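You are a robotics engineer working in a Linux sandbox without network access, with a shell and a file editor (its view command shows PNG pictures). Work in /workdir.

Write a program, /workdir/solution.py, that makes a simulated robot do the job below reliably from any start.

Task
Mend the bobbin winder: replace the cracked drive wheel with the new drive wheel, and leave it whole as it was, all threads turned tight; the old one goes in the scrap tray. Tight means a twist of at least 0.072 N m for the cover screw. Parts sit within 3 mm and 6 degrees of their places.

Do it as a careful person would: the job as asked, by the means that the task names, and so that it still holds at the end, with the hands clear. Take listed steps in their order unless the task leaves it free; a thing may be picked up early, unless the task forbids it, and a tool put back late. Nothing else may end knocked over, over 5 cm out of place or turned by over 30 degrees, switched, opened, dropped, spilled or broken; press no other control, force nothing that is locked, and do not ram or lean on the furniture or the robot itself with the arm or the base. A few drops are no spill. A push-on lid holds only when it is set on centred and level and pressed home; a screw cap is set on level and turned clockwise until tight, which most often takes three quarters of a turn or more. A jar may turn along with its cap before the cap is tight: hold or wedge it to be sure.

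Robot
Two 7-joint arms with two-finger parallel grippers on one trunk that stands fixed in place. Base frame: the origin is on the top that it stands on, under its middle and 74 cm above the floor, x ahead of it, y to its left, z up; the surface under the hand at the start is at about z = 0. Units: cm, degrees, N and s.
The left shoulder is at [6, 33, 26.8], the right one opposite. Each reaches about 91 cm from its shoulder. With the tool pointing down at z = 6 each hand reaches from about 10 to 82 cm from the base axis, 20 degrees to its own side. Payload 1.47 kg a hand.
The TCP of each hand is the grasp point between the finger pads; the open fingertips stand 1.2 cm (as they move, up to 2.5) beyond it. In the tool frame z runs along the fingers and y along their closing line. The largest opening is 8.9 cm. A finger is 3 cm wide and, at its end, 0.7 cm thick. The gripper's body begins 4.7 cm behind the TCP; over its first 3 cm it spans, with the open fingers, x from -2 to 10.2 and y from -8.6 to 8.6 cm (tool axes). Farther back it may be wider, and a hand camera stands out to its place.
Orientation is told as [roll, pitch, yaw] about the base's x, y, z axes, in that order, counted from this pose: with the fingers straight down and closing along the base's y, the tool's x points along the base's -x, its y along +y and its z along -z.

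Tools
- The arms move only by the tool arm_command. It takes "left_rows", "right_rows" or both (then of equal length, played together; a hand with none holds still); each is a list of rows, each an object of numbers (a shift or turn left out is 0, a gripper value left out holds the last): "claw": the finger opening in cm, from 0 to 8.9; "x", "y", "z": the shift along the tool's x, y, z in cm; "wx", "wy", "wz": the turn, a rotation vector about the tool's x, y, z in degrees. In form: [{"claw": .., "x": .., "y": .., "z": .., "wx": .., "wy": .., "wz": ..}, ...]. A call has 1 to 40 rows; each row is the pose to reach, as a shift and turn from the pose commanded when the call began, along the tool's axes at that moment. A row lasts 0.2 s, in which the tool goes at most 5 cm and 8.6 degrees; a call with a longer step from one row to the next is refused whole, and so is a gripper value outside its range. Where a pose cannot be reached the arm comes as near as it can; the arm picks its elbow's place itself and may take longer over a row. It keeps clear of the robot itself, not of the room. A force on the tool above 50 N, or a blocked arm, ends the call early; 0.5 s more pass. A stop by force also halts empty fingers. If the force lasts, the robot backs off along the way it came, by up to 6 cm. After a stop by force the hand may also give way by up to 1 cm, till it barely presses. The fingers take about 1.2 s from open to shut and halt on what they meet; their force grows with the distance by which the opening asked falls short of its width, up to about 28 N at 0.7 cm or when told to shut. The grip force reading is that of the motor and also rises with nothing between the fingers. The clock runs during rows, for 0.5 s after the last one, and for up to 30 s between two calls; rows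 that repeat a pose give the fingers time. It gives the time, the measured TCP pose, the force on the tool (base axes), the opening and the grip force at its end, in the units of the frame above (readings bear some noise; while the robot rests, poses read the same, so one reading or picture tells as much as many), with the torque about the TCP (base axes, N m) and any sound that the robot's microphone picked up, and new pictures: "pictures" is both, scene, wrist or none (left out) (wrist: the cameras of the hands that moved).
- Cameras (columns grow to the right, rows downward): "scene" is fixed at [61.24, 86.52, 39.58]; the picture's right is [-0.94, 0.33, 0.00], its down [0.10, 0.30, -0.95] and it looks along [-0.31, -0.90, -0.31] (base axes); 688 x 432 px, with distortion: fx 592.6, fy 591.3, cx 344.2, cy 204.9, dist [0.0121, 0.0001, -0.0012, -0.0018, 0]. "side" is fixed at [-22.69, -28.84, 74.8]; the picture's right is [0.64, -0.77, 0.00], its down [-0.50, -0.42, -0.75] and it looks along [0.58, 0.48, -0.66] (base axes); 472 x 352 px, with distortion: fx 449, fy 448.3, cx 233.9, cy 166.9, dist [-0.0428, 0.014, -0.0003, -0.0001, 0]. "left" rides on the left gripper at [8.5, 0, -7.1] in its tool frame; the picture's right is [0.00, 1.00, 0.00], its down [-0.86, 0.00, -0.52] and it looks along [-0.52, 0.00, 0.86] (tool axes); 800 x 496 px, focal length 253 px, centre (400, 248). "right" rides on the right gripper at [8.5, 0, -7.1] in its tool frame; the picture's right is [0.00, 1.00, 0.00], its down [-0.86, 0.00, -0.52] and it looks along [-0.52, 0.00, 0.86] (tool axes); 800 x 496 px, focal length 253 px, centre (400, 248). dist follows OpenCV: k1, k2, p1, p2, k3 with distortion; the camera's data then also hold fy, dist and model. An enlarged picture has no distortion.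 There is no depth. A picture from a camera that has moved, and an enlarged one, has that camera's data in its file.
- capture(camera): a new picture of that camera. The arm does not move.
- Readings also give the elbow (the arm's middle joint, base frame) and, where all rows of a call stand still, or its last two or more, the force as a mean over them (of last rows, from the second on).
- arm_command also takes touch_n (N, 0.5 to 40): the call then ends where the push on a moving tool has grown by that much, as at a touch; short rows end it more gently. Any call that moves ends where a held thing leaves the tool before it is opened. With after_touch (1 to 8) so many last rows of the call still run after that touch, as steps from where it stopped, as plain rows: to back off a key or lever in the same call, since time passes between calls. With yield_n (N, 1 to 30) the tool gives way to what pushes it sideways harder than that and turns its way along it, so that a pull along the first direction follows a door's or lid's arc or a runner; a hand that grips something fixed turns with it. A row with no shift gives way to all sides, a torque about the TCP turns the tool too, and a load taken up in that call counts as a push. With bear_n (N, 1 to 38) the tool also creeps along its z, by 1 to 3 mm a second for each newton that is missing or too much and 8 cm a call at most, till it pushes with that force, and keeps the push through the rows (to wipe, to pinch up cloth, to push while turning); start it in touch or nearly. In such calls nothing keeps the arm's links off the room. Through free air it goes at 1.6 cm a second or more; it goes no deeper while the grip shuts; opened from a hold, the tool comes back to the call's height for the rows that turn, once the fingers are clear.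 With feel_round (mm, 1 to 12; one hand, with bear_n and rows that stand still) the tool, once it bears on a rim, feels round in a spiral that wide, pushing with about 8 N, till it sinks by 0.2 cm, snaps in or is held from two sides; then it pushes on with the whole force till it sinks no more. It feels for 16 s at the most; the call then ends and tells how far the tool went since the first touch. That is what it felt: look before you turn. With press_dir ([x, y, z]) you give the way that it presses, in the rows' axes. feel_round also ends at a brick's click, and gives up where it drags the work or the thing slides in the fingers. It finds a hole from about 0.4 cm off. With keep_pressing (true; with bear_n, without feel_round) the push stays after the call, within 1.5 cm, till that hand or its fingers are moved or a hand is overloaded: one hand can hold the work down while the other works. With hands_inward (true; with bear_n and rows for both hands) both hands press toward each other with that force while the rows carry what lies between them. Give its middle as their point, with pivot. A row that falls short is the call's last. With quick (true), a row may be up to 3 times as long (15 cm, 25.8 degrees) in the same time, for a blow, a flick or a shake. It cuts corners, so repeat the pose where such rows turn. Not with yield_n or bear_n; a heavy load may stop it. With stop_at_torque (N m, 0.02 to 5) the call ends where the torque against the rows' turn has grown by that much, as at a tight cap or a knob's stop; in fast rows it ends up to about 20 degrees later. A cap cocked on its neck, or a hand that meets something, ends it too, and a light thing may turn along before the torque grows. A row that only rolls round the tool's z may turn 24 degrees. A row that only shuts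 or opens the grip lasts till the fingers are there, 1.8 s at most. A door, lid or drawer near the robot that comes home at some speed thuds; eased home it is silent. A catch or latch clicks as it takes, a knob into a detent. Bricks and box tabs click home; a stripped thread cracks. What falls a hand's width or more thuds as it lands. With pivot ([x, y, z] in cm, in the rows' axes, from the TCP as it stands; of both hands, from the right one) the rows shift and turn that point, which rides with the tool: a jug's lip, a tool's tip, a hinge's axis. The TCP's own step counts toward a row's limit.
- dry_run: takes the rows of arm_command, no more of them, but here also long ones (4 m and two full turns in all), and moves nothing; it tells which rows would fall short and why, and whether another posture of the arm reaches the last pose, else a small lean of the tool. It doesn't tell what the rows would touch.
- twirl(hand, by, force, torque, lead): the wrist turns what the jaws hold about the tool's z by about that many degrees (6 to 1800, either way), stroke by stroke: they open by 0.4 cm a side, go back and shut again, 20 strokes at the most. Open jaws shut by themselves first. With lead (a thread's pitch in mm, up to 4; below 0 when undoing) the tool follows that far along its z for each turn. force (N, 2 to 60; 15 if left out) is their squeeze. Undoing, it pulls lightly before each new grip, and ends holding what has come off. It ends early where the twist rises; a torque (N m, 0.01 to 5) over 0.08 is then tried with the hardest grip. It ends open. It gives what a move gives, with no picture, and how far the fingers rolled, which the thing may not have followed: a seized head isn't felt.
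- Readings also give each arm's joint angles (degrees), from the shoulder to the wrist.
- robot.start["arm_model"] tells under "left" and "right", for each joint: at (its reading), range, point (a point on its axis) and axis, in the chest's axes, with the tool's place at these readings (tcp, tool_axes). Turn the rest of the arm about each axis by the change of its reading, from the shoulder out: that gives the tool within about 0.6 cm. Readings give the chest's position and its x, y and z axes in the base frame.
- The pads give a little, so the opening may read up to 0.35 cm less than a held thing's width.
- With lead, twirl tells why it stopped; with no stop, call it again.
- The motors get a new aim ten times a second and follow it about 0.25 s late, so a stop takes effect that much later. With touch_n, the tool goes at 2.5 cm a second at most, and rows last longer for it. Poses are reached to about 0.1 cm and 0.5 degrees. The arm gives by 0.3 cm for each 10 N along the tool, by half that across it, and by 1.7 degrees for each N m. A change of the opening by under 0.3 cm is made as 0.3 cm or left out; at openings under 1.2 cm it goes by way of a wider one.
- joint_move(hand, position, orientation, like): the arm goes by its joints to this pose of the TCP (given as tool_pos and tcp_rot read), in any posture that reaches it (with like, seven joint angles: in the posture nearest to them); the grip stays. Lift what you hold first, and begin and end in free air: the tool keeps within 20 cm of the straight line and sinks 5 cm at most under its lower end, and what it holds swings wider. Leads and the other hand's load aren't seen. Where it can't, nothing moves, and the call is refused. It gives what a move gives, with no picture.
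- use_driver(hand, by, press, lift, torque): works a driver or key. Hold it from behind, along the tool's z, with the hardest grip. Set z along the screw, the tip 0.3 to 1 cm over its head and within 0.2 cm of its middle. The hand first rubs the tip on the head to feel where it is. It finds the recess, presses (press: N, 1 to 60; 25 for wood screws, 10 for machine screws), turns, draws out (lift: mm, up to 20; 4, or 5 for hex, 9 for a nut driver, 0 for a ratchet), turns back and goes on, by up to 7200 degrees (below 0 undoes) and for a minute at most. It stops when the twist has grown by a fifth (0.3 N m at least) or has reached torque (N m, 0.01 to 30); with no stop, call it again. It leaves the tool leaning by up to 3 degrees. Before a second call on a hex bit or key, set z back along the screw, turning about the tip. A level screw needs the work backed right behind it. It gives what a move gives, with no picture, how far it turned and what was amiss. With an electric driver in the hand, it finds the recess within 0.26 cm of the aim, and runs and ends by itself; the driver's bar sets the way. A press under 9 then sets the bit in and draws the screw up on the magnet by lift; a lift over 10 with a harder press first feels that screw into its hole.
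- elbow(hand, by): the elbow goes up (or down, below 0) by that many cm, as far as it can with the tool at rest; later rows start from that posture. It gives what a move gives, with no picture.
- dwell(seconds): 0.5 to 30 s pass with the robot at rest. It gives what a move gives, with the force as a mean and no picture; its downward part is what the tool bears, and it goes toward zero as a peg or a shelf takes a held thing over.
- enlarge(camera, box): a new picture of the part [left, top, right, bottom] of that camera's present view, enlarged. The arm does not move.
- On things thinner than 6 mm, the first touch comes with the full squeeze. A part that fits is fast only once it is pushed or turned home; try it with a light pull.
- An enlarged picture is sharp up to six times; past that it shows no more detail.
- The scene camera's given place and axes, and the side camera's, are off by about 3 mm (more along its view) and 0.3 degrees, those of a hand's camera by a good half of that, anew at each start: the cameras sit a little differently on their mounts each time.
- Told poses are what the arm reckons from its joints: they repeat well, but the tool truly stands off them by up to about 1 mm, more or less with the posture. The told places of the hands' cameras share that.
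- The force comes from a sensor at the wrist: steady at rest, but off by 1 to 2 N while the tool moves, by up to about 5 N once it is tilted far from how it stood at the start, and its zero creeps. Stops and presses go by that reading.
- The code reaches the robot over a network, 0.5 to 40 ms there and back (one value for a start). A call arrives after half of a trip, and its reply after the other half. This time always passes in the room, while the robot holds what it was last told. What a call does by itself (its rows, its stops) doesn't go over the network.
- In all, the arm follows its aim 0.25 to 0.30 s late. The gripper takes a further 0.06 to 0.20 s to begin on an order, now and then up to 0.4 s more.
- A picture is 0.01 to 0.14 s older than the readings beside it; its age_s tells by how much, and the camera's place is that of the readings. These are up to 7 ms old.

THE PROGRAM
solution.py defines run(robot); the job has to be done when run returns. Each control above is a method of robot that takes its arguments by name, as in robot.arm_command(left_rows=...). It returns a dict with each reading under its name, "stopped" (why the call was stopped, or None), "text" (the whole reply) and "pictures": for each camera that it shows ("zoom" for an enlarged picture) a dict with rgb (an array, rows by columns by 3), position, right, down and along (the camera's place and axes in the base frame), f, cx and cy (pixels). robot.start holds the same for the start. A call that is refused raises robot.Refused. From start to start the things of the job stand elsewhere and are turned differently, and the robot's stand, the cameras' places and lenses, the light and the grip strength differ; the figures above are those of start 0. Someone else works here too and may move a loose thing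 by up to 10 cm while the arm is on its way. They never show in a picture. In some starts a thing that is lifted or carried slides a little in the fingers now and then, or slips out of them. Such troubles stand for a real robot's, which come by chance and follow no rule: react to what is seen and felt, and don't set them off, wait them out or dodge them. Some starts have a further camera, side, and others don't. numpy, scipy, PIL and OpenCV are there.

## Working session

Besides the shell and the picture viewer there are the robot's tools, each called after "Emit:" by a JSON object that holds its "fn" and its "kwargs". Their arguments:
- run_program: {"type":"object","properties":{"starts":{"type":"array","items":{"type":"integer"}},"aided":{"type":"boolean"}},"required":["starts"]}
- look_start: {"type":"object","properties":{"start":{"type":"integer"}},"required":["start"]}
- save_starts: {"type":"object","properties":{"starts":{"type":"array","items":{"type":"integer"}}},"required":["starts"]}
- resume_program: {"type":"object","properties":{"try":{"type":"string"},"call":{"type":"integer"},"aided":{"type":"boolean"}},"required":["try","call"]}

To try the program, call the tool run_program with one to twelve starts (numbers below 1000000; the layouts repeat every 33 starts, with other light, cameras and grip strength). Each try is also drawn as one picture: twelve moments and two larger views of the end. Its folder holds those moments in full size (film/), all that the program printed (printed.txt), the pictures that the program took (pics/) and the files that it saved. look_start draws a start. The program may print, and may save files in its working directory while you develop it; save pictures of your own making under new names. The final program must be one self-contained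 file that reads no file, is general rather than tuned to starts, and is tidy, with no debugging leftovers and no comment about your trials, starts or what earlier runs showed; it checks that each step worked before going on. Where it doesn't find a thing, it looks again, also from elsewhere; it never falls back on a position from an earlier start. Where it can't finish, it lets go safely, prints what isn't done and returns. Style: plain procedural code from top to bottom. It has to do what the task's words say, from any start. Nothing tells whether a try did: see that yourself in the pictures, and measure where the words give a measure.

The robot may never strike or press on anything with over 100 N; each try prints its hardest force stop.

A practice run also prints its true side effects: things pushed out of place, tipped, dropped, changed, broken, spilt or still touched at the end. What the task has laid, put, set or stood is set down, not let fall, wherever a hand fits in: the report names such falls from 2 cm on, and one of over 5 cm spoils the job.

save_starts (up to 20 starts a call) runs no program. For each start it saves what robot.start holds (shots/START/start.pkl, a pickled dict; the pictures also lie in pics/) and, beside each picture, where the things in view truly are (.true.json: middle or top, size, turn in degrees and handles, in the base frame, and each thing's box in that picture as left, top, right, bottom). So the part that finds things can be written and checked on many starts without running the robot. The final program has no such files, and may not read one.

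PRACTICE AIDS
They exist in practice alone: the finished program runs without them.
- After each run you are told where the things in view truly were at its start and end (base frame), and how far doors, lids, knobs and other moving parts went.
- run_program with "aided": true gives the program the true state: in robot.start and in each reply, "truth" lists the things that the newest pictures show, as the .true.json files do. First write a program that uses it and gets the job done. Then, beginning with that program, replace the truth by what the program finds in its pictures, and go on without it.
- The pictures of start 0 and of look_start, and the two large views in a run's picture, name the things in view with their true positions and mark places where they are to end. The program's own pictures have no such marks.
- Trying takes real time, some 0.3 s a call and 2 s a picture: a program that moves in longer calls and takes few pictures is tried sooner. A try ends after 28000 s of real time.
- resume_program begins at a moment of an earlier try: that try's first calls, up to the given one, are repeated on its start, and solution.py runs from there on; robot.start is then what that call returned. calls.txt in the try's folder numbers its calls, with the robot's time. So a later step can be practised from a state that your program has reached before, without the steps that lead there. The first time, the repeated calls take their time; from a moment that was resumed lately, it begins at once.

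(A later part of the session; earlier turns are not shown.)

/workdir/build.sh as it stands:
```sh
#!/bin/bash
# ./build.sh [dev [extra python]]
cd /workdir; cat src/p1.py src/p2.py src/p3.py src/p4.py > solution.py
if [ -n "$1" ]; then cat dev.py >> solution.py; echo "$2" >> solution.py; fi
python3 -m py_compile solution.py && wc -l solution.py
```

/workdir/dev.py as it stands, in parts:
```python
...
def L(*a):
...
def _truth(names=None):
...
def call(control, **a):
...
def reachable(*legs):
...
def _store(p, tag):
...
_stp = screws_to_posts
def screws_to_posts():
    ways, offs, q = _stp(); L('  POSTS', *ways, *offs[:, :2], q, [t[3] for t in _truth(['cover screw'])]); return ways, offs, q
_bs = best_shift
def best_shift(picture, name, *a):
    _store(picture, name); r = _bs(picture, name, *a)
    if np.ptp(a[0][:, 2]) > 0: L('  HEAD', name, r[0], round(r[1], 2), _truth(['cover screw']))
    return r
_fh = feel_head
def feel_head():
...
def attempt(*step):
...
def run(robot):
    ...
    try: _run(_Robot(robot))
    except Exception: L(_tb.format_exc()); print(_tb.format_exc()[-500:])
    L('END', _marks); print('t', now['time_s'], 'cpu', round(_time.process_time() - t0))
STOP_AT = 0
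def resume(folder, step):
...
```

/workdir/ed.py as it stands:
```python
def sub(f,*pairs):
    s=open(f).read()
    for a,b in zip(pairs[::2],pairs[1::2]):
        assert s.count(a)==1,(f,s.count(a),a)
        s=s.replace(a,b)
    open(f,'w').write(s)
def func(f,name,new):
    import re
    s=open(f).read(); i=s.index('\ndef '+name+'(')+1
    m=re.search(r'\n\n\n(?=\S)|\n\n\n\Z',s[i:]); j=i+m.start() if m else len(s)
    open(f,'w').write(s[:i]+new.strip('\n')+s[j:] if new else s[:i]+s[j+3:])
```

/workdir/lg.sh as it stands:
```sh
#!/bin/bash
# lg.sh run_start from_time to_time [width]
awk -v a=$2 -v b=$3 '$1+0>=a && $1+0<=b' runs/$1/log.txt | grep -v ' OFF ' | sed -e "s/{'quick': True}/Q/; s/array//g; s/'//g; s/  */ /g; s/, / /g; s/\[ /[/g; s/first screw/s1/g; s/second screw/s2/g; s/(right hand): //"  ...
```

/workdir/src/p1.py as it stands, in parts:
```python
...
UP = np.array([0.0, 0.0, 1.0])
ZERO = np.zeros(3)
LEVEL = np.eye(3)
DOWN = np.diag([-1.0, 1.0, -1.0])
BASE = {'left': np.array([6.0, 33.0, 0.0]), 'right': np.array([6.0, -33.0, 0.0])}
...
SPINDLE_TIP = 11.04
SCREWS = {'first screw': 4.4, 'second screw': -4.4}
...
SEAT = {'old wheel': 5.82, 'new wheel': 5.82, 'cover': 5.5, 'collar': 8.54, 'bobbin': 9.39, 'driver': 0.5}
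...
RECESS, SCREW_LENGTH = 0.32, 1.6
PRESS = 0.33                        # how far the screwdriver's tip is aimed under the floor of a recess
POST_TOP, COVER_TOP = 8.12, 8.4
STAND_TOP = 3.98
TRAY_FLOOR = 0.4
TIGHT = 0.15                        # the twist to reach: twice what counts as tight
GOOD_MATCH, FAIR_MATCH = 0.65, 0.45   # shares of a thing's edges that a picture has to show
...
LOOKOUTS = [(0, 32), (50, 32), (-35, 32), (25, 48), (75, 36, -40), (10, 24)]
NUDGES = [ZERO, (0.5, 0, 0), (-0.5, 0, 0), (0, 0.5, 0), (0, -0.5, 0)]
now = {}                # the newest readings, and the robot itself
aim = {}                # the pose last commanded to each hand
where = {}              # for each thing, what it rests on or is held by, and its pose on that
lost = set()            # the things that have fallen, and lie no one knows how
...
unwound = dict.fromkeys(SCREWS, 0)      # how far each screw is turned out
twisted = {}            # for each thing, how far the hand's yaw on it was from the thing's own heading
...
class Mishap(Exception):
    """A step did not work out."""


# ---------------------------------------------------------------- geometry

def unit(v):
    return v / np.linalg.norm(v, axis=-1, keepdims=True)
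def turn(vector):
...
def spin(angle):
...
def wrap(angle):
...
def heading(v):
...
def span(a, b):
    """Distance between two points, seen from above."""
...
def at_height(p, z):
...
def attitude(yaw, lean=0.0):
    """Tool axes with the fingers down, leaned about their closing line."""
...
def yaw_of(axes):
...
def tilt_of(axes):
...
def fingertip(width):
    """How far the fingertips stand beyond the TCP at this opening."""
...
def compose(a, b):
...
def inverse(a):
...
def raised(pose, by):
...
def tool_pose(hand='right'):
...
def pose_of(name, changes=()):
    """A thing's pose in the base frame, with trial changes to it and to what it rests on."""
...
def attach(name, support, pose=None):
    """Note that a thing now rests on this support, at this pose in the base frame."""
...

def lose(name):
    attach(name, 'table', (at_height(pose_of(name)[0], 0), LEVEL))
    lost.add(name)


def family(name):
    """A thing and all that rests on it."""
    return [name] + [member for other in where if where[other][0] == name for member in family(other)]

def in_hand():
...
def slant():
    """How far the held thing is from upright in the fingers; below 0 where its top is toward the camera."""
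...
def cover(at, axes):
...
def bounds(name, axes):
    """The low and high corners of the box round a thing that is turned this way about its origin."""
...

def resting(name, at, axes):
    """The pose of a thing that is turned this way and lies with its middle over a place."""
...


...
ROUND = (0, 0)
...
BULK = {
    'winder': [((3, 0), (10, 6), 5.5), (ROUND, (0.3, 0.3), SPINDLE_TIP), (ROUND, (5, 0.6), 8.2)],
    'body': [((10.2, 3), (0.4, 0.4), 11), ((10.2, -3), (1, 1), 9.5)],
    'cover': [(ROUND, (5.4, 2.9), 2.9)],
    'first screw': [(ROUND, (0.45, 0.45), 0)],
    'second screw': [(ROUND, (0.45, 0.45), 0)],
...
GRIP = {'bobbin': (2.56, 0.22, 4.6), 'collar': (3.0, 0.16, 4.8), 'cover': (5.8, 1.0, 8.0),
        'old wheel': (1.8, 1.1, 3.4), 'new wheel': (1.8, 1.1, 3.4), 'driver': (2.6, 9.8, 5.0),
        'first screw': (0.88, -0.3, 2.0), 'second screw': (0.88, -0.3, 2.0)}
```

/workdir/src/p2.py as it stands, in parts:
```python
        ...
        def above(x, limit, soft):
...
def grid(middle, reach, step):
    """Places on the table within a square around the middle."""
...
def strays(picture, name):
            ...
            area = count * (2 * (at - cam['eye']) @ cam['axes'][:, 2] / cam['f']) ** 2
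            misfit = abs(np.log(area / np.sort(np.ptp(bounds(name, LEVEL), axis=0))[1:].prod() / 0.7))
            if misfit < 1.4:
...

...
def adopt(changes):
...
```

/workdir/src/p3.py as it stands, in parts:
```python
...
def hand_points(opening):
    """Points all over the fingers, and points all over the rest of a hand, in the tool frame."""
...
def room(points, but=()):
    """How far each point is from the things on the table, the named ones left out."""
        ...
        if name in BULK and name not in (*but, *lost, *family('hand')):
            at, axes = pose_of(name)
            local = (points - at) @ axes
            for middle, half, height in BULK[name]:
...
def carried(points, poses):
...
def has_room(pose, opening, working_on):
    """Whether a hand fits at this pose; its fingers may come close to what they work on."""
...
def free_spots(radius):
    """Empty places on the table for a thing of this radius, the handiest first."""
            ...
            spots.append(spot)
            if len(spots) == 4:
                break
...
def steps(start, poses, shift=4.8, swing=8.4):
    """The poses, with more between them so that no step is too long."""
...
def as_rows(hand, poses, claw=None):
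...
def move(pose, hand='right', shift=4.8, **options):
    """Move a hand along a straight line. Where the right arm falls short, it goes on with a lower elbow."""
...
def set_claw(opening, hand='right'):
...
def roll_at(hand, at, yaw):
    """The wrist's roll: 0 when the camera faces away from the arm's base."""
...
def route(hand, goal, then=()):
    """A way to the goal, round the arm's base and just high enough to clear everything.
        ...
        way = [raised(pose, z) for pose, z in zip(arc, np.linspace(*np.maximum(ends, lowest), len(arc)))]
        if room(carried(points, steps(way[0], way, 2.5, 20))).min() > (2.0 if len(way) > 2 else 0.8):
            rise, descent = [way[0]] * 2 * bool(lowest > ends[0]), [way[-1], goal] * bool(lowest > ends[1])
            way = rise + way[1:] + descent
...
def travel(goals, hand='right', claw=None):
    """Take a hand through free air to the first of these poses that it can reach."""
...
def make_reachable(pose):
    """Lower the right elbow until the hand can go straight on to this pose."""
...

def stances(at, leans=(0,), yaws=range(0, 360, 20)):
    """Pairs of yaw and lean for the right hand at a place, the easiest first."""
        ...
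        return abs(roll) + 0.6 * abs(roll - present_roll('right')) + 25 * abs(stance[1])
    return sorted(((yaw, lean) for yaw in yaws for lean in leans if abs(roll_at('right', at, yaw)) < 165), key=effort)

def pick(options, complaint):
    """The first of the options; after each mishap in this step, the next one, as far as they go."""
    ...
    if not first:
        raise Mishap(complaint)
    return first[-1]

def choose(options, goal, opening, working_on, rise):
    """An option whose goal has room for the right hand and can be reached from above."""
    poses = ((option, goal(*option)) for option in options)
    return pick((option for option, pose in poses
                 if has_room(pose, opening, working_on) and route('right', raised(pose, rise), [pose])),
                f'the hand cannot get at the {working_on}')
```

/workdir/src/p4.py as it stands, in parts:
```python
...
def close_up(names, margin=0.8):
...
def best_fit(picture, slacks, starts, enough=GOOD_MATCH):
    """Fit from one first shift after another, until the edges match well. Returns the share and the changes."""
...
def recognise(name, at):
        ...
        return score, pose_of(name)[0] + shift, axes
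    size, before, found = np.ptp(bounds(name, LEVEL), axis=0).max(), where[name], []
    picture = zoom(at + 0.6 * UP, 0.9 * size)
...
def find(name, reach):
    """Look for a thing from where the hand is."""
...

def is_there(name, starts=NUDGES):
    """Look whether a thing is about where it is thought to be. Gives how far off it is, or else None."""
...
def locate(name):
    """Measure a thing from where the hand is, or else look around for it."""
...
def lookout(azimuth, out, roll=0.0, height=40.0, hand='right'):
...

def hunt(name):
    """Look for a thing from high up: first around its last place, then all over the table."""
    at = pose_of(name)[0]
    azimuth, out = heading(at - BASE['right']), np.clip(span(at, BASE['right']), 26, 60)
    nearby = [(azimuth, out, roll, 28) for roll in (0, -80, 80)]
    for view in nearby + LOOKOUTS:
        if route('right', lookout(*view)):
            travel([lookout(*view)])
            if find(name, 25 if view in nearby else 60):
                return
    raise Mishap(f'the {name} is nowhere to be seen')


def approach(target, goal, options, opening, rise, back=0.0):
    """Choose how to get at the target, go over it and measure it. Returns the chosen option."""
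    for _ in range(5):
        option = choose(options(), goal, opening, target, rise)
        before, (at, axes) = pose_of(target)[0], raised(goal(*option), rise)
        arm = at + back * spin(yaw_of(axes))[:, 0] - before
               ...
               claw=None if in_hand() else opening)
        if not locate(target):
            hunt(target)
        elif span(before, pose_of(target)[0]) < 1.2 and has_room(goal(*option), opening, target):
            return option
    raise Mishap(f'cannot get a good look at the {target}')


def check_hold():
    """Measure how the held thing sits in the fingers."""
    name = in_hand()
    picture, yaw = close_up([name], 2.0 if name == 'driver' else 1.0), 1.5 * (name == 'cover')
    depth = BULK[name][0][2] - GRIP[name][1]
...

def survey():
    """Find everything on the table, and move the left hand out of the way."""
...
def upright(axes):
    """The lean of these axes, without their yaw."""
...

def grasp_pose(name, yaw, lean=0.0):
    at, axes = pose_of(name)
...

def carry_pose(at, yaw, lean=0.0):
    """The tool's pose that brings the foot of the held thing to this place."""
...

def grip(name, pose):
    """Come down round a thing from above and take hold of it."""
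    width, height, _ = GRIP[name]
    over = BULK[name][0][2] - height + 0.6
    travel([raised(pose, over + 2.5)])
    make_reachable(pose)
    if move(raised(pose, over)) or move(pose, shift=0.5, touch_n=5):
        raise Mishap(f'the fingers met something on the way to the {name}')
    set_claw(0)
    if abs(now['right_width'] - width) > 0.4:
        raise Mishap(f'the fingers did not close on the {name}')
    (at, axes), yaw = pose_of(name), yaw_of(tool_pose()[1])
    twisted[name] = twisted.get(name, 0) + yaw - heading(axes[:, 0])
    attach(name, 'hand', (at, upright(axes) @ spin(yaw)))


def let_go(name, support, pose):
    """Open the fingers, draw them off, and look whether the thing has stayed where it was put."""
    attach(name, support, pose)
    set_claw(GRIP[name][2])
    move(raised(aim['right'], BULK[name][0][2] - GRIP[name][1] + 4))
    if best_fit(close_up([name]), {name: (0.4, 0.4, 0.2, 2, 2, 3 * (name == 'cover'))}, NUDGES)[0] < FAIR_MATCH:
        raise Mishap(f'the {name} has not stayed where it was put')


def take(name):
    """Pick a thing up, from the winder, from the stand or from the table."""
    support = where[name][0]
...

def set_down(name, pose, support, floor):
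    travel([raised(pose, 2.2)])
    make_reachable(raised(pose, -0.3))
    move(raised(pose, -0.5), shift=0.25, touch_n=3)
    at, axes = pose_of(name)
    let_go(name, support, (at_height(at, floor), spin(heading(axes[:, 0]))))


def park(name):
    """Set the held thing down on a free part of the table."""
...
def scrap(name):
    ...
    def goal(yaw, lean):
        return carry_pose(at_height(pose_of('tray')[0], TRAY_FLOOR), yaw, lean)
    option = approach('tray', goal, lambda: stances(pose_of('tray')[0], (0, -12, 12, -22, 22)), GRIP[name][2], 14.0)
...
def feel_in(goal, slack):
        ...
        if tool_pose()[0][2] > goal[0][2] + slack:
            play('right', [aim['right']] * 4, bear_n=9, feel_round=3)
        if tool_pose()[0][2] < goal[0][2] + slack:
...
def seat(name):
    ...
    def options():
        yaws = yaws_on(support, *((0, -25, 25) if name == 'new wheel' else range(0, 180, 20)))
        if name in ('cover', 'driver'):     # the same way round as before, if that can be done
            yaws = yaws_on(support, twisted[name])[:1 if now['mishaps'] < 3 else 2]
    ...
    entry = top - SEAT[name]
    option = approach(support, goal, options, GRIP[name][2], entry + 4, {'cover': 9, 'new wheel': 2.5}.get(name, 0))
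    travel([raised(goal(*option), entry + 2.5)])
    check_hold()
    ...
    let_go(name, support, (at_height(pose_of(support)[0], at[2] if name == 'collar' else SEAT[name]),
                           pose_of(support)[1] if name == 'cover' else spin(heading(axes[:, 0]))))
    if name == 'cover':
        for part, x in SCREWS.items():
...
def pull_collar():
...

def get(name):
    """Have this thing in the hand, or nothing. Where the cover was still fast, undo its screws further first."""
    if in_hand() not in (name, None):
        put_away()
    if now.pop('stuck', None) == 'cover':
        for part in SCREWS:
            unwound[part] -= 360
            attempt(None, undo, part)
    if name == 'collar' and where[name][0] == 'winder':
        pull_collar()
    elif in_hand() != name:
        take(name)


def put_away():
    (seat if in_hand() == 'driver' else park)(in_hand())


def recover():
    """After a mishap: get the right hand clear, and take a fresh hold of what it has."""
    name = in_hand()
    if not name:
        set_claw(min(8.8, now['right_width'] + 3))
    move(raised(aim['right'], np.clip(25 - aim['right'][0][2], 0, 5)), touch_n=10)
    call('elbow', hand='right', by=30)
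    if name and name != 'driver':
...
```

```bash
cd /workdir && cat > /tmp/e.py <<'E'
from ed import *
p1,p2,p3,p4=['src/p%d.py'%i for i in (1,2,3,4)]
sub(p1,'''    """A step did not work out."""
''','''    """A step did not work out."""


class Cramped(Mishap):
    """A hand cannot get where it is needed."""
''',
'''def lose(name):
    attach(name, 'table', (at_height(pose_of(name)[0], 0), LEVEL))
    lost.add(name)
''','''def lose(name):
    attach(name, 'table')
    lost.add(name)


def is_lying(name):
    return tilt_of(pose_of(name)[1]) > 25
''',
'''def resting(name''','''def size_of(name, axes=LEVEL):
    return np.ptp(bounds(name, axes), axis=0)


def resting(name''',
"POST_TOP, COVER_TOP = 8.12, 8.4\n","POST_TOP, COVER_TOP = 8.12, 8.4\nHUNG = {name: ('cover', np.array([x, 0, 3.3]), LEVEL) for name, x in SCREWS.items()}\n")
sub(p2,"np.sort(np.ptp(bounds(name, LEVEL), axis=0))[1:]","np.sort(size_of(name))[1:]")
sub(p3,"len(spots) == 4","len(spots) == 8",
"        if room(carried(points, steps(way[0], way, 2.5, 20))).min() > (2.0 if len(way) > 2 else 0.8):\n",
"        swept = carried(points, steps(way[0], way, 2.5, 20))\n        if swept[..., 2].min() > 0.8 and room(swept).min() > (2.0 if len(way) > 2 else 0.8):\n",
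"        raise Mishap(complaint)","        raise Cramped(complaint)")
func(p3,'choose','''
def choose(options, goal, opening, working_on, rise):
    """An option whose goal has room for the right hand and can be reached from above. For a lying thing, the first."""
    poses = ((option, goal(*option)) for option in options)
    good = (option for option, pose in poses
            if has_room(pose, opening, working_on) and route('right', raised(pose, rise), [pose]))
    return pick(itertools.islice(good, 1 if is_lying(working_on) else None), f'the hand cannot get at the {working_on}')
''')
sub(p4,"np.ptp(bounds(name, LEVEL), axis=0).max(), where","size_of(name).max(), where")
func(p4,'is_there','')
func(p4,'hunt','''
def hunt(name):
    """Look for a thing from high up: first around its last place, then all over the table."""
    at = pose_of(name)[0]
    azimuth, out = heading(at - BASE['right']), np.clip(span(at, BASE['right']), 26, 60)
    nearby = [(azimuth, out, roll, 28) for roll in (0, -80, 80)]
    for view in nearby + LOOKOUTS:
        if route('right', lookout(*view)):
            travel([lookout(*view)], claw=None if in_hand() else 8.8)
            if find(name, 25 if view in nearby else 60):
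                return True
    return False


def is_known(name):
    """Whether it is known where a thing is, after looking for it if it was lost."""
    return name not in lost or find(name, 16) or hunt(name)
''')
sub(p4,'''        if not locate(target):
            hunt(target)
        elif span(before, pose_of(target)[0]) < 1.2 and has_room(goal(*option), opening, target):
            return option
''','''        if not locate(target):
            if not hunt(target):
                raise Mishap(f'the {target} is nowhere to be seen')
        elif span(before, pose_of(target)[0]) < 1.2 and has_room(goal(*option), opening, target):
            return option
''',
'''def survey():''','''def hangs(name):
    """Look whether a screw hangs in its hole in the cover. If not, note it as stuck beside the hole, or as lost."""
    where[name] = HUNG[name]
    picture = close_up([name])
    shift, _ = best_shift(picture, name, grid(ROUND, 1.2, 0.03).reshape(-1, 3))
    share, changes = best_fit(picture, {name: (0.2, 0.2, 0.05, 3, 3, 0)}, [shift @ pose_of('cover')[1], ZERO])
    adopt(changes)
    if share < FAIR_MATCH:
        lose(name)
    elif span(changes[name], ZERO) > 0.4:
        attach(name, 'table')
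    return where[name][0] == 'cover'


def survey():''',
"2.0 if name == 'driver' else 1.0), 1.5 * (name == 'cover')","2.0 if name == 'driver' else 1.0), 1.5 * (name == 'cover' or slant() < -45)")
func(p4,'grasp_pose','''
def opening_for(name):
    return GRIP[name][2] + 3 * ('wheel' in name and is_lying(name))


def grasp_options(name):
    """The stances in which a thing can be gripped. A lying one is best taken with the camera toward its top."""
    support, (at, axes) = where[name][0], pose_of(name)
    if name == 'cover' and abs(axes[2, 0]) < 0.7:
        return stances(at, (0,), yaws_on(name, 0), 180 if support == 'table' else 165)
    if is_lying(name):
        return stances(at) if tilt_of(axes) > 165 else [(heading(way * axes[:, 2]), 0) for way in (-1, 1)]
    if support == 'stand':
        return stances(at, (0,), yaws_on(name, 0, 90))
    if support == 'winder':
        return stances(at, (0,), yaws_on(support, 0, -25, 25)) if 'wheel' in name else stances(at)
    return stances(at, (0, -12, 12, -22, 22, -32, -40))


def grasp_pose(name, yaw, lean=0.0):
    """Where the tool has to be to grip a thing. A lying one is gripped near its top, or else on the camera's side."""
    at, axes = pose_of(name)
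    if name == 'cover' or is_lying(name):
        yaw = min((option[0] for option in grasp_options(name)), key=lambda other: abs(wrap(other - yaw)))
    if is_lying(name):
        low, high = bounds(name, spin(-yaw) @ axes)
        length, width, _ = high - low
        aside = 1.05 * length if name in SCREWS else max(0, length / 2 - 2.6)
        way = 1 if (spin(-yaw) @ axes)[0, 2] > 0.5 else -1
        tips = at_height((low + high) / 2, max(low[2] + 0.1, high[2] - 3))
        return at + spin(yaw) @ (tips + (way * aside, 0, fingertip(width))), attitude(yaw)
    width, height, _ = GRIP[name]
    tool = upright(axes) @ attitude(yaw, lean)
    point = np.array([-0.7 * np.sign(lean), 0, fingertip(width)])
    return at + axes[:, 2] * (height + 0.8 * abs(np.sin(np.radians(lean)))) - tool @ point, tool
''')
func(p4,'carry_pose','''
def carry_pose(at, yaw):
    """The tool's pose that brings the held thing upright to this place."""
    return compose((at, spin(yaw)), inverse(where[in_hand()][1:]))


def put_pose(place, yaw, lean):
    """The tool's pose in which the held thing, or else a finger beside it, comes down on this place."""
    (_, offset, axes), tool = where[in_hand()], attitude(yaw, lean)
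    at = resting(in_hand(), place, tool @ axes)[0] - tool @ offset
    return at_height(at, max(at[2], place[2] - min(hand_points(now['held width'])[0] @ tool[2]))), tool
''')
func(p4,'grip','''
def grip(name, pose):
    """Come down round a thing from above and take hold of it."""
    at, axes = pose_of(name)
    width = size_of(name, pose[1].T @ axes)[1] if is_lying(name) else GRIP[name][0]
    over = at[2] + bounds(name, axes)[1][2] + 0.6 + fingertip(width) - pose[0][2]
    travel([raised(pose, over + 2.5)], claw=opening_for(name))
    make_reachable(pose)
    if (move(raised(pose, over)) or move(pose, shift=0.5, touch_n=5)) and aim['right'][0][2] > pose[0][2] + 0.25:
        raise Mishap(f'the fingers met something on the way to the {name}')
    set_claw(0)
    now['held width'] = now['right_width']
    if now['held width'] < 0.3:
        lose(name)
    if abs(now['held width'] - width) > 0.25 + 0.08 * width:
        raise Mishap(f'the fingers did not close on the {name}')
    twist = yaw_of(axes.T @ tool_pose()[1])
    twisted[name] = twisted.get(name, 0) + twist
    attach(name, 'hand', (at, axes if name == 'cover' and is_lying(name) else axes @ spin(twist)))
''')
func(p4,'let_go','''
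def let_go(name, support, pose):
    """Open the fingers, draw them off, and look whether the thing has stayed where it was put."""
    attach(name, support, pose)
    set_claw(max(GRIP[name][2], now['held width'] + 1.1))
    move(raised(aim['right'], BULK[name][0][2] - GRIP[name][1] + 4.5))
    if tilt_of(pose[1]) > 0.1 and support == 'table':
        lose(name)
    elif best_fit(close_up([name]), {name: (0.4, 0.4, 0.2, 2, 2, 3 * (name == 'cover'))}, NUDGES)[0] < FAIR_MATCH:
        raise Mishap(f'the {name} has not stayed where it was put')
''')
func(p4,'take','''
def drag(name):
    """Draw a thing that cannot be gripped into the open, with the shut fingers pressed on its top."""
    def top():
        at, axes = pose_of(name)
        low, high = bounds(name, axes)
        return at + at_height((low + high) / 2 + 3.5 * (name == 'driver') * axes[:, 2], high[2])

    def goal(yaw, lean, sideways):
        tool = spin(yaw) @ turn([sideways, lean, 0]) @ DOWN
        return top() - tool @ [-1.3 * np.sign(lean), -0.5 * np.sign(sideways), fingertip(0)], tool

    def options():
        return [(*stance, sideways) for sideways in (0, -15, 15, -28, 28)
                for stance in stances(top(), (0, -22) if sideways else (0, -1, 1, -22, 22), range(0, 360, 30))]

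    def openness(way):
        places = top() + np.linspace(0.2, 1, 5)[:, None] * way
        return np.minimum(room(places, family(name)), np.linalg.norm(places - BASE['right'], axis=1) - 8).sum()
    pose = goal(*approach(name, goal, options, 0, 6.0))
    travel([raised(pose, 1.2)])
    move(raised(pose, -0.6), shift=0.2, touch_n=4)
    ways = sorted((6 * spin(angle)[:, 0] for angle in range(0, 360, 20)), key=openness, reverse=True)
    ends = ((aim['right'][0] + way - 0.15 * UP, pose[1]) for way in ways)
    move(next((end for end in ends if has_room(end, 0, name) and reachable(('right', [end]))), pose), shift=0.4, touch_n=15)
    move(raised(aim['right'], 6))
    lose(name)


def take(name):
    """Pick a thing up from wherever it is, unless something else turns out to be needed first."""
    def goal(yaw, lean):
        return grasp_pose(name, yaw, lean)
    if not is_known(name):
        raise Mishap(f'the {name} is nowhere to be seen')
    support = where[name][0]
    target = support if support in ('winder', 'stand') else name
    try:
        option = approach(target, goal, lambda: grasp_options(name), opening_for(name),
                          8.0 if size_of(name).max() > 4 else 6.5)
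    except Cramped:
        if target != name:
            raise
        return drag(name)
    if target == 'cover' and not is_lying(name) and not all([hangs(part) for part in family(name)[1:]]):
        return
    pose, grasp = pose_of(name), goal(*option)
    grip(name, grasp)
    clear = {'winder': SPINDLE_TIP, 'stand': STAND_TOP}.get(support, pose[0][2] + 1.0) + 1.2
    if move(raised(aim['right'], clear - pose[0][2]), shift=0.5, touch_n=12):
        now['stuck'] = name
        move(grasp)
        let_go(name, support, pose)
        raise Mishap(f'the {name} does not come free')
    if name == 'cover':
        where.update(HUNG)
        lost.difference_update(SCREWS)
''')
func(p4,'set_down','''
def set_down(name, pose, support, floor):
    travel([raised(pose, 2.2)])
    make_reachable(raised(pose, -0.3))
    move(raised(pose, -0.5), shift=0.25, touch_n=3)
    at, axes = pose_of(name)
    askew = tilt_of(axes) > 5 and support == 'table'
    let_go(name, support, (at, axes) if askew else (at_height(at, floor), spin(heading(axes[:, 0]))))
''')
func(p4,'park','''
def park(name, away=0.0):
    """Set the held thing down on a free part of the table, as nearly upright as the hand can lean.

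    One that cannot stand is laid down. One that lies the wrong way round in the fingers is turned for a better grip.
    """
    wanted = -slant() if slant() < 45 else 0
    if name in (*SCREWS, 'driver'):
        wanted = 0 if 45 < abs(slant()) < 135 else 90
    leans = sorted({min(wanted, most) for most in (90, 78, 70, 64, 56)}, reverse=True)
    spots = [at for at in free_spots(max(2.2, 0.55 * size_of(name).max())) if span(at, pose_of(name)[0]) >= away]
    options = [(at, yaw, lean) for lean in leans for at in spots for yaw, _ in stances(at)[:5 if abs(slant()) < 8 else 12]
               if slant() < 45 or abs(roll_at('right', at, yaw)) > 60]
    option = choose(options, put_pose, GRIP[name][2], name, 5.0)
    set_down(name, put_pose(*option), 'table', 0.0)
''')
sub(p4,"        return carry_pose(at_height(pose_of('tray')[0], TRAY_FLOOR), yaw, lean)","        return put_pose(at_height(pose_of('tray')[0], TRAY_FLOOR), yaw, lean)",
"bear_n=9, feel_round=3)","bear_n=9, feel_round=3, press_dir=(-goal[1][2]).tolist())",
'''def screws_to_posts():''','''def hang(name):
    """Put the held screw back into its hole in the cover, feeling for the hole with its tip."""
    def goal(yaw, _):
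        at, axes = pose_of('cover')
        return carry_pose(at + axes @ [SCREWS[name], 0, COVER_TOP - SEAT['cover'] + SCREW_LENGTH - 0.7], yaw)
    option = approach('cover', goal, lambda: stances(pose_of('cover')[0]), GRIP[name][2], 6.0, -0.08 * slant())
    travel([raised(goal(*option), 2.0)])
    check_hold()
    at, axes = goal(*option)
    for aside in sorted(grid(ROUND, 0.3, 0.15).reshape(-1, 3), key=np.linalg.norm)[:21]:
        play('right', [(at_height(aim['right'][0], at[2] + 1.3), axes), (at + aside + 1.3 * UP, axes)])
        move((at + aside, axes), shift=0.1, touch_n=3)
        if tool_pose()[0][2] < at[2] + 0.3:
            return let_go(name, 'cover', compose(pose_of('cover'), HUNG[name][1:]))
    raise Mishap(f'the {name} does not go into its hole')


def screws_to_posts():''',
"        if name in ('cover', 'driver'):     # the same","        if name in ('cover', 'driver') and slant() > -45:     # the same",
"    option = approach(support, goal, options, GRIP[name][2], entry + 4, {'cover': 9, 'new wheel': 2.5}.get(name, 0))\n",
"    back = {'cover': 9, 'new wheel': 2.5}.get(name, -0.1 * slant())\n    option = approach(support, goal, options, GRIP[name][2], entry + 4, back)\n",
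'''                           pose_of(support)[1] if name == 'cover' else spin(heading(axes[:, 0]))))
''','''                           pose_of(support)[1]))
    del twisted[name]
''',
'''    at, axes = pose_of(name)
    if at[2] - SEAT[name] > slack:''','''    at = pose_of(name)[0]
    if at[2] - SEAT[name] > slack:''')
sub(p3,"yaws=range(0, 360, 20)):","yaws=range(0, 360, 20), most=165):","at, yaw)) < 165)","at, yaw)) < most)")
func(p4,'get','''
def get(name):
    """Have this thing upright in the hand, or nothing. First put right whatever stands in the way of that."""
    for _ in range(16):
        if in_hand() and (in_hand() != name or abs(slant()) > 8):
            put_away()
        if now.pop('stuck', None) == 'cover':
            for part in SCREWS:
                unwound[part] -= 360
                attempt(None, undo, part)
        if in_hand() == name:
            return
        fallen = [part for part in SCREWS if where[part][0] == 'table']
        if fallen and is_known(fallen[0]):
            take(fallen[0])
        elif fallen:        # it may lie under the cover
            take('cover')
            if in_hand():
                park('cover', 12)
        elif name == 'collar' and where[name][0] == 'winder':
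            pull_collar()
        else:
            take(name)
    raise Mishap(f'cannot get a good hold of the {name}')
''')
func(p4,'put_away','''
def put_away():
    name = in_hand()
    if name not in (*SCREWS, 'driver') or not -110 < slant() < 25:
        park(name)
    elif name in SCREWS:
        hang(name)
    else:
        seat(name)
''')
E
python3 /tmp/e.py; cat >> dev.py <<'E'
# ---- injected drops
DROPS = {}      # thing -> list of lift numbers at which the fingers are opened on the way
SEED = 0
_lifts = {}; _armed = []
_grip = grip
def grip(name, pose):
    _grip(name, pose); _armed.clear()
    if abs(slant()) < 8 and now['mishaps'] == 0:
        _lifts[name] = _lifts.get(name, 0) + 1
        if _lifts[name] in DROPS.get(name, ()): _armed.append(name)
_play = play
def play(hand, poses, claw=None, **o):
    if _armed and hand == 'right' and o.get('quick') and len(poses) > 3 and in_hand() == _armed[0]:
        name = _armed.pop(); rng = np.random.default_rng(int(abs(now['robot'].start['right_tool_pos'][0]) * 100) + len(name) + SEED + _lifts[name])
        k = min(len(poses), int(rng.integers(2, 8))); part = poses[:k + 2]
        rows = as_rows(hand, part)
        for r in rows[k - 1:]: r['claw'] = min(8.8, now['right_width'] + 1.5)
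        call('arm_command', right_rows=rows, quick=True); aim[hand] = tool_pose()
        L('DROP', name, k); _play(hand, [aim[hand]], 0)
    return _play(hand, poses, claw, **o)
_rec = recognise
def recognise(name, at):
    global L
    keep = L; L = lambda *a: None; t0 = _time.process_time()
    try: ok = _rec(name, at)
    finally: L = keep
    p, ax = pose_of(name); lo, hi = bounds(name, LEVEL)
    _pk.dump((name, at), open('%03d.rec' % _n[0], 'wb'))
    L('  RECOG', _n[0], name, at, ok, *((p + ax @ (lo + hi) / 2, round(tilt_of(ax))) if ok else ''), [t[1::2] for t in _truth([name.split()[-1] if name in SCREWS else name.replace('new ', 'new drive ').replace('old ', 'cracked drive ')]) if t[0][-4:] == name[-4:]], 'cpu %.1f' % (_time.process_time() - t0)); return ok
_strays = strays
def strays(picture, name):
    t0 = _time.process_time(); r = _strays(picture, name); L('  STRAYS', _store(picture, 'wide'), name, len(r), *r[:4], 'cpu %.1f' % (_time.process_time() - t0)); return r
for _f in ('take', 'park', 'drag', 'hang', 'seat', 'hunt'):
    def _w(*a, _g=globals()[_f], _f=_f):
        L(' >', _f, *a, round(slant()) if in_hand() else ''); return _g(*a)
    globals()[_f] = _w
E
sed -i "s/^STOP_AT = 0/STOP_AT = 0/" dev.py; grep -h "STEP" runs/048_start67/log.txt | awk '{printf "%s %s %s|", $2,$4,$5}'; ./build.sh dev "TRIES=4; DROPS={'bobbin':[1],'collar':[1],'old wheel':[1],'new wheel':[1],'driver':[1]}; STEPS=STEPS[:4]+[STEPS[14],('x','new wheel',park)]"
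```

```text
#0 None survey|#11 None calibrate|#22 bobbin park|#41 collar park|#85 None undo|#127 None undo|#169 cover park|#188 old wheel|#210 new wheel|#235 cover seat|#284 None run_in|#326 None run_in|#368 driver tighten|#397 driver tighten|#411 driver seat|#424 collar seat|#449 None press_collar|#462 bobbin seat|1843 solution.py
```

```bash
cd /workdir && cat > x1.py <<'E'
TRIES=3; DROPS={'bobbin':[1],'collar':[1],'new wheel':[1],'driver':[1]}
def trip(name):
    if not now['mishaps']:
        at = at_height(pose_of('winder')[0], 15)
        travel(carry_pose(at, yaw) for yaw, _ in stances(at))
    put_away()
_att = attempt
def attempt(*step):
    try: _att(*step)
    except Mishap as m:
        print('FAILED', step[0], m); give_up()
STEPS=STEPS[:4]+[('x','new wheel',trip),('x','driver',trip)]
E
./build.sh dev "$(cat x1.py)"
```

```text
1854 solution.py
```

Emit:
{"fn": "run_program", "kwargs": {"starts": [78,79,80,83], "aided": true}}

```text
start 78: the program ran to its end; ended at 46 s after 44 calls; force stops 0; side effects: none; picture: runs/049_start78/film.png
truly, at the start (base frame, cm): bobbin winder middle [32.9, -13.7, 5.5], turned -4.0 degrees; new drive wheel middle [40.5, -38.9, 1.1], turned -108.0 degrees; wheel cover middle [29.9, -13.4, 6.9], turned -4.0 degrees; bobbin middle [29.9, -13.4, 10.0], turned -4.0 degrees; cover screw middle [25.5, -13.1, 8.0], turned -4.0 degrees; cover screw middle [34.3, -13.8, 8.0], turned -4.0 degrees; bobbin collar middle [29.9, -13.4, 9.0], turned -4.0 degrees; scrap top [16.5, -2.0, 0.4], turned -27.0 degrees; leaflet middle [52.5, 9.0, 13.3], turned -30.0 degrees; cross screwdriver middle [52.3, -24.5, 7.8], turned -38.0 degrees; scrap tray middle [16.5, -2.0, 1.1], turned -27.0 degrees
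truly, at the end (base frame, cm): bobbin winder middle [32.9, -13.7, 5.5], turned -4.0 degrees; new drive wheel middle [40.5, -38.9, 1.1], turned -108.0 degrees; wheel cover middle [29.9, -13.4, 6.9], turned -4.0 degrees; bobbin middle [30.7, -35.5, 0.6], turned 29.0 degrees; cover screw middle [25.5, -13.1, 8.0], turned -4.0 degrees; cover screw middle [34.3, -13.8, 8.0], turned -4.0 degrees; bobbin collar middle [29.9, -13.4, 9.0], turned -4.0 degrees; scrap top [16.5, -2.0, 0.4], turned -27.0 degrees; cross screwdriver middle [52.3, -24.5, 7.8], turned -38.0 degrees; leaflet middle [52.5, 9.0, 13.3], turned -30.0 degrees; scrap tray middle [16.5, -2.0, 1.1], turned -27.0 degrees
Trying again: the bobbin slipped out of the fingers.
  t 40.4 step 2
genexpr>
    for _, *pose in sorted((guess(spin(yaw) @ turn(rest)) for yaw in yaws), key=lambda hit: -hit[0])[:2]:
                            ~~~~~^^^^^^^^^^^^^^^^^^^^^^^^
  File "solution.py", line 922, in guess
    shift, score = best_shift(picture, name, grid(ROUND, size / 3, size / 24).reshape(-1, 3), blur=size / 32)
                   ~~~~~~~~~~^^^^^^^^^^^^^^^^^^^^^^^^^^^^^^^^^^^^^^^^^^^^^^^^^^^^^^^^^^^^^^^^^^^^^^^^^^^^^^^^
TypeError: best_shift() got an unexpected keyword argument 'blur'

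t 45.2 cpu 15

start 79: the program ran to its end; ended at 79 s after 47 calls; force stops 0; side effects: none; picture: runs/049_start79/film.png
truly, at the start (base frame, cm): bobbin winder middle [22.1, -15.9, 5.5], turned -83.0 degrees; new drive wheel middle [-0.2, -18.2, 1.1], turned -47.0 degrees; wheel cover middle [21.7, -12.9, 6.9], turned -83.0 degrees; bobbin middle [21.7, -12.9, 10.0], turned -83.0 degrees; cover screw middle [21.2, -8.5, 8.0], turned -83.0 degrees; cover screw middle [22.3, -17.3, 8.0], turned -83.0 degrees; bobbin collar middle [21.8, -12.9, 9.0], turned -83.0 degrees; scrap top [13.0, 2.7, 0.4], turned -66.0 degrees; cross screwdriver middle [25.2, -40.6, 7.8], turned -85.0 degrees; leaflet middle [45.0, -25.6, 13.3], turned -96.0 degrees
truly, at the end (base frame, cm): bobbin winder middle [22.1, -15.9, 5.5], turned -83.0 degrees; new drive wheel middle [-0.2, -18.2, 1.1], turned -47.0 degrees; wheel cover middle [21.7, -12.9, 6.9], turned -83.0 degrees; bobbin middle [23.8, 8.0, 0.6], turned -60.0 degrees; cover screw middle [21.2, -8.5, 8.0], turned -83.0 degrees; cover screw middle [22.3, -17.3, 8.0], turned -83.0 degrees; bobbin collar middle [21.8, -12.9, 9.0], turned -83.0 degrees; scrap top [13.0, 2.7, 0.4], turned -66.0 degrees; scrap tray middle [13.0, 2.7, 1.1], turned -66.0 degrees; leaflet middle [45.0, -25.6, 13.3], turned -96.0 degrees
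Trying again: the bobbin slipped out of the fingers.
  t 72.7 step 2
genexpr>
    for _, *pose in sorted((guess(spin(yaw) @ turn(rest)) for yaw in yaws), key=lambda hit: -hit[0])[:2]:
                            ~~~~~^^^^^^^^^^^^^^^^^^^^^^^^
  File "solution.py", line 922, in guess
    shift, score = best_shift(picture, name, grid(ROUND, size / 3, size / 24).reshape(-1, 3), blur=size / 32)
                   ~~~~~~~~~~^^^^^^^^^^^^^^^^^^^^^^^^^^^^^^^^^^^^^^^^^^^^^^^^^^^^^^^^^^^^^^^^^^^^^^^^^^^^^^^^
TypeError: best_shift() got an unexpected keyword argument 'blur'

t 77.6 cpu 42

start 80: the program ran to its end; ended at 43 s after 44 calls; force stops 0; side effects: none; picture: runs/049_start80/film.png
truly, at the start (base frame, cm): bobbin winder middle [23.5, -8.6, 5.5], turned -2.0 degrees; new drive wheel middle [26.7, -28.1, 1.1], turned -121.0 degrees; wheel cover middle [20.5, -8.5, 6.9], turned -2.0 degrees; bobbin middle [20.5, -8.5, 10.0], turned -2.0 degrees; cover screw middle [16.1, -8.3, 8.0], turned -2.0 degrees; cover screw middle [24.9, -8.7, 8.0], turned -2.0 degrees; bobbin collar middle [20.5, -8.5, 9.0], turned -2.0 degrees; scrap top [11.4, 14.0, 0.4], turned -82.0 degrees; cross screwdriver middle [42.5, -24.9, 7.8], turned -46.0 degrees; leaflet middle [44.6, 3.1, 13.3], turned -47.0 degrees; scrap tray middle [11.4, 14.0, 1.1], turned -82.0 degrees
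truly, at the end (base frame, cm): bobbin winder middle [23.5, -8.6, 5.5], turned -2.0 degrees; new drive wheel middle [26.7, -28.1, 1.1], turned -121.0 degrees; wheel cover middle [20.5, -8.5, 6.9], turned -2.0 degrees; bobbin middle [22.1, -3.1, 6.1], turned 10.0 degrees; cover screw middle [16.1, -8.3, 8.0], turned -2.0 degrees; cover screw middle [24.9, -8.7, 8.0], turned -2.0 degrees; bobbin collar middle [20.5, -8.5, 9.0], turned -2.0 degrees; scrap top [11.4, 14.0, 0.4], turned -82.0 degrees; leaflet middle [44.6, 3.1, 13.3], turned -47.0 degrees; scrap tray middle [11.4, 14.0, 1.1], turned -82.0 degrees; cross screwdriver middle [42.5, -24.9, 7.8], turned -46.0 degrees
Trying again: the bobbin slipped out of the fingers.
  t 37.4 step 2
genexpr>
    for _, *pose in sorted((guess(spin(yaw) @ turn(rest)) for yaw in yaws), key=lambda hit: -hit[0])[:2]:
                            ~~~~~^^^^^^^^^^^^^^^^^^^^^^^^
  File "solution.py", line 922, in guess
    shift, score = best_shift(picture, name, grid(ROUND, size / 3, size / 24).reshape(-1, 3), blur=size / 32)
                   ~~~~~~~~~~^^^^^^^^^^^^^^^^^^^^^^^^^^^^^^^^^^^^^^^^^^^^^^^^^^^^^^^^^^^^^^^^^^^^^^^^^^^^^^^^
TypeError: best_shift() got an unexpected keyword argument 'blur'

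t 42.2 cpu 12

start 83: the program ran to its end; ended at 53 s after 51 calls; force stops 0; side effects: none; picture: runs/049_start83/film.png
truly, at the start (base frame, cm): bobbin winder middle [15.1, -19.0, 5.5], turned -25.0 degrees; new drive wheel middle [35.4, -14.0, 1.1], turned -37.0 degrees; wheel cover middle [12.4, -17.7, 6.9], turned -25.0 degrees; bobbin middle [12.4, -17.7, 10.0], turned -25.0 degrees; cover screw middle [8.4, -15.9, 8.0], turned -25.0 degrees; cover screw middle [16.4, -19.6, 8.0], turned -25.0 degrees; bobbin collar middle [12.4, -17.7, 9.0], turned -25.0 degrees; scrap top [21.1, 5.4, 0.4], turned 44.0 degrees; cross screwdriver middle [46.7, -30.5, 7.8], turned -51.0 degrees; leaflet middle [48.8, 3.6, 13.3], turned -55.0 degrees; scrap tray middle [21.1, 5.4, 1.1], turned 44.0 degrees
truly, at the end (base frame, cm): bobbin winder middle [15.1, -19.0, 5.5], turned -25.0 degrees; new drive wheel middle [35.4, -14.0, 1.1], turned -37.0 degrees; wheel cover middle [12.4, -17.7, 6.9], turned -25.0 degrees; bobbin middle [23.7, -8.5, 0.6], turned -26.0 degrees; cover screw middle [8.4, -15.9, 8.0], turned -25.0 degrees; cover screw middle [16.4, -19.6, 8.0], turned -25.0 degrees; bobbin collar middle [12.4, -17.7, 9.0], turned -25.0 degrees; scrap top [21.1, 5.4, 0.4], turned 44.0 degrees; scrap tray middle [21.1, 5.4, 1.1], turned 44.0 degrees; leaflet middle [48.8, 3.6, 13.3], turned -55.0 degrees; cross screwdriver middle [46.7, -30.5, 7.8], turned -51.0 degrees
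Trying again: the bobbin slipped out of the fingers.
  t 47.5 step 2
genexpr>
    for _, *pose in sorted((guess(spin(yaw) @ turn(rest)) for yaw in yaws), key=lambda hit: -hit[0])[:2]:
                            ~~~~~^^^^^^^^^^^^^^^^^^^^^^^^
  File "solution.py", line 922, in guess
    shift, score = best_shift(picture, name, grid(ROUND, size / 3, size / 24).reshape(-1, 3), blur=size / 32)
                   ~~~~~~~~~~^^^^^^^^^^^^^^^^^^^^^^^^^^^^^^^^^^^^^^^^^^^^^^^^^^^^^^^^^^^^^^^^^^^^^^^^^^^^^^^^
TypeError: best_shift() got an unexpected keyword argument 'blur'

t 52.2 cpu 13
```

```bash
cd /workdir && python3 - <<'E'
from ed import *
sub('dev.py','''def best_shift(picture, name, *a):
    _store(picture, name); r = _bs(picture, name, *a)
    if np.ptp(a[0][:, 2]) > 0: L('  HEAD', name, r[0], round(r[1], 2), _truth(['cover screw']))
    return r
''','''def best_shift(picture, name, *a, **k):
    _store(picture, name); return _bs(picture, name, *a, **k)
''',"print(_tb.format_exc()[-500:])","print(_tb.format_exc()[-200:])")
E
grep -h STRAYS runs/049_*/log.txt | cut -c1-170; ./lg.sh 049_start79 0 62 150 | grep -E " fit " | awk '{print $1,$4,$(NF-0)}' | cut -c1-30 | uniq -c -w 14 | head; ./lg.sh 049_start79 0 62 230 | grep -E " fit " | sed -n '2p;30p;$p'; ./build.sh dev "$(cat x1.py)"
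```

```text
  45.2 #43   STRAYS 010_wide bobbin 6 [ 30.79 -35.45   0.  ] [ 40.89 -11.42   5.5 ] [10.23  2.37  0.  ] [11.71  1.29  0.  ] cpu 1.1
  77.6 #46   STRAYS 012_wide bobbin 13 [23.8   8.14  0.  ] [ 24.38 -12.7    8.4 ] [16.87 -6.59  5.5 ] [17.39  5.82  0.4 ] cpu 0.8
  42.2 #43   STRAYS 010_wide bobbin 13 [26.73 15.1   0.  ] [21.11 -5.81  8.4 ] [34.04  6.52  8.4 ] [22.47 -3.89  5.5 ] cpu 1.0
  52.2 #50   STRAYS 012_wide bobbin 7 [23.8  -8.47  0.  ] [ 11.37 -11.75   5.5 ] [  9.82 -13.4    8.4 ] [ 45.57 -28.73   8.4 ] cpu 0.9
      5 19.6 005_winder (winder
      5 19.6 007_winder (winder
     25 30.5 008_winder (
     25 30.5 009_winder (winder
     26 30.5 010_winder (winder
 19.6 #15 fit 005_winder [0.5 0. 0. ] {winder: 0.31 body: 0.54 old wheel: 0.0 cover: 0.25 collar: 0.24 bobbin: 0.28 s1: 0.1 s2: 0.0 all: 0.23} (winder ([0.46 -0.11 0.  0.  -0.  1.09])) (cover ([-0.  0.  -0.  0.  -0.  -0.11]))
 30.5 #25 fit 008_winder [1. -0.5 0. ] {winder: 0.02 body: 0.18 old wheel: 0.0 cover: 0.17 collar: 0.24 bobbin: 0.18 s1: 0.24 s2: 0.17 all: 0.18} (winder ([0.68 -0.38 0.  0.  0.  0.31])) (cover ([-0.  -0.  -0.  0.  -0.  -0.16])) (
 30.5 #25 fit 010_winder {winder: 0.88 body: 0.82 old wheel: 0.0 cover: 0.91 collar: 0.88 bobbin: 0.94 s1: 0.8 s2: 0.82 all: 0.87} (winder ([0.02 -0.05 0.  -0.  0.  -0.86])) (cover ([0.04 -0.03 -0.  -0.  0.  0.19])) (bobbin ([-0.0
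1852 solution.py
```

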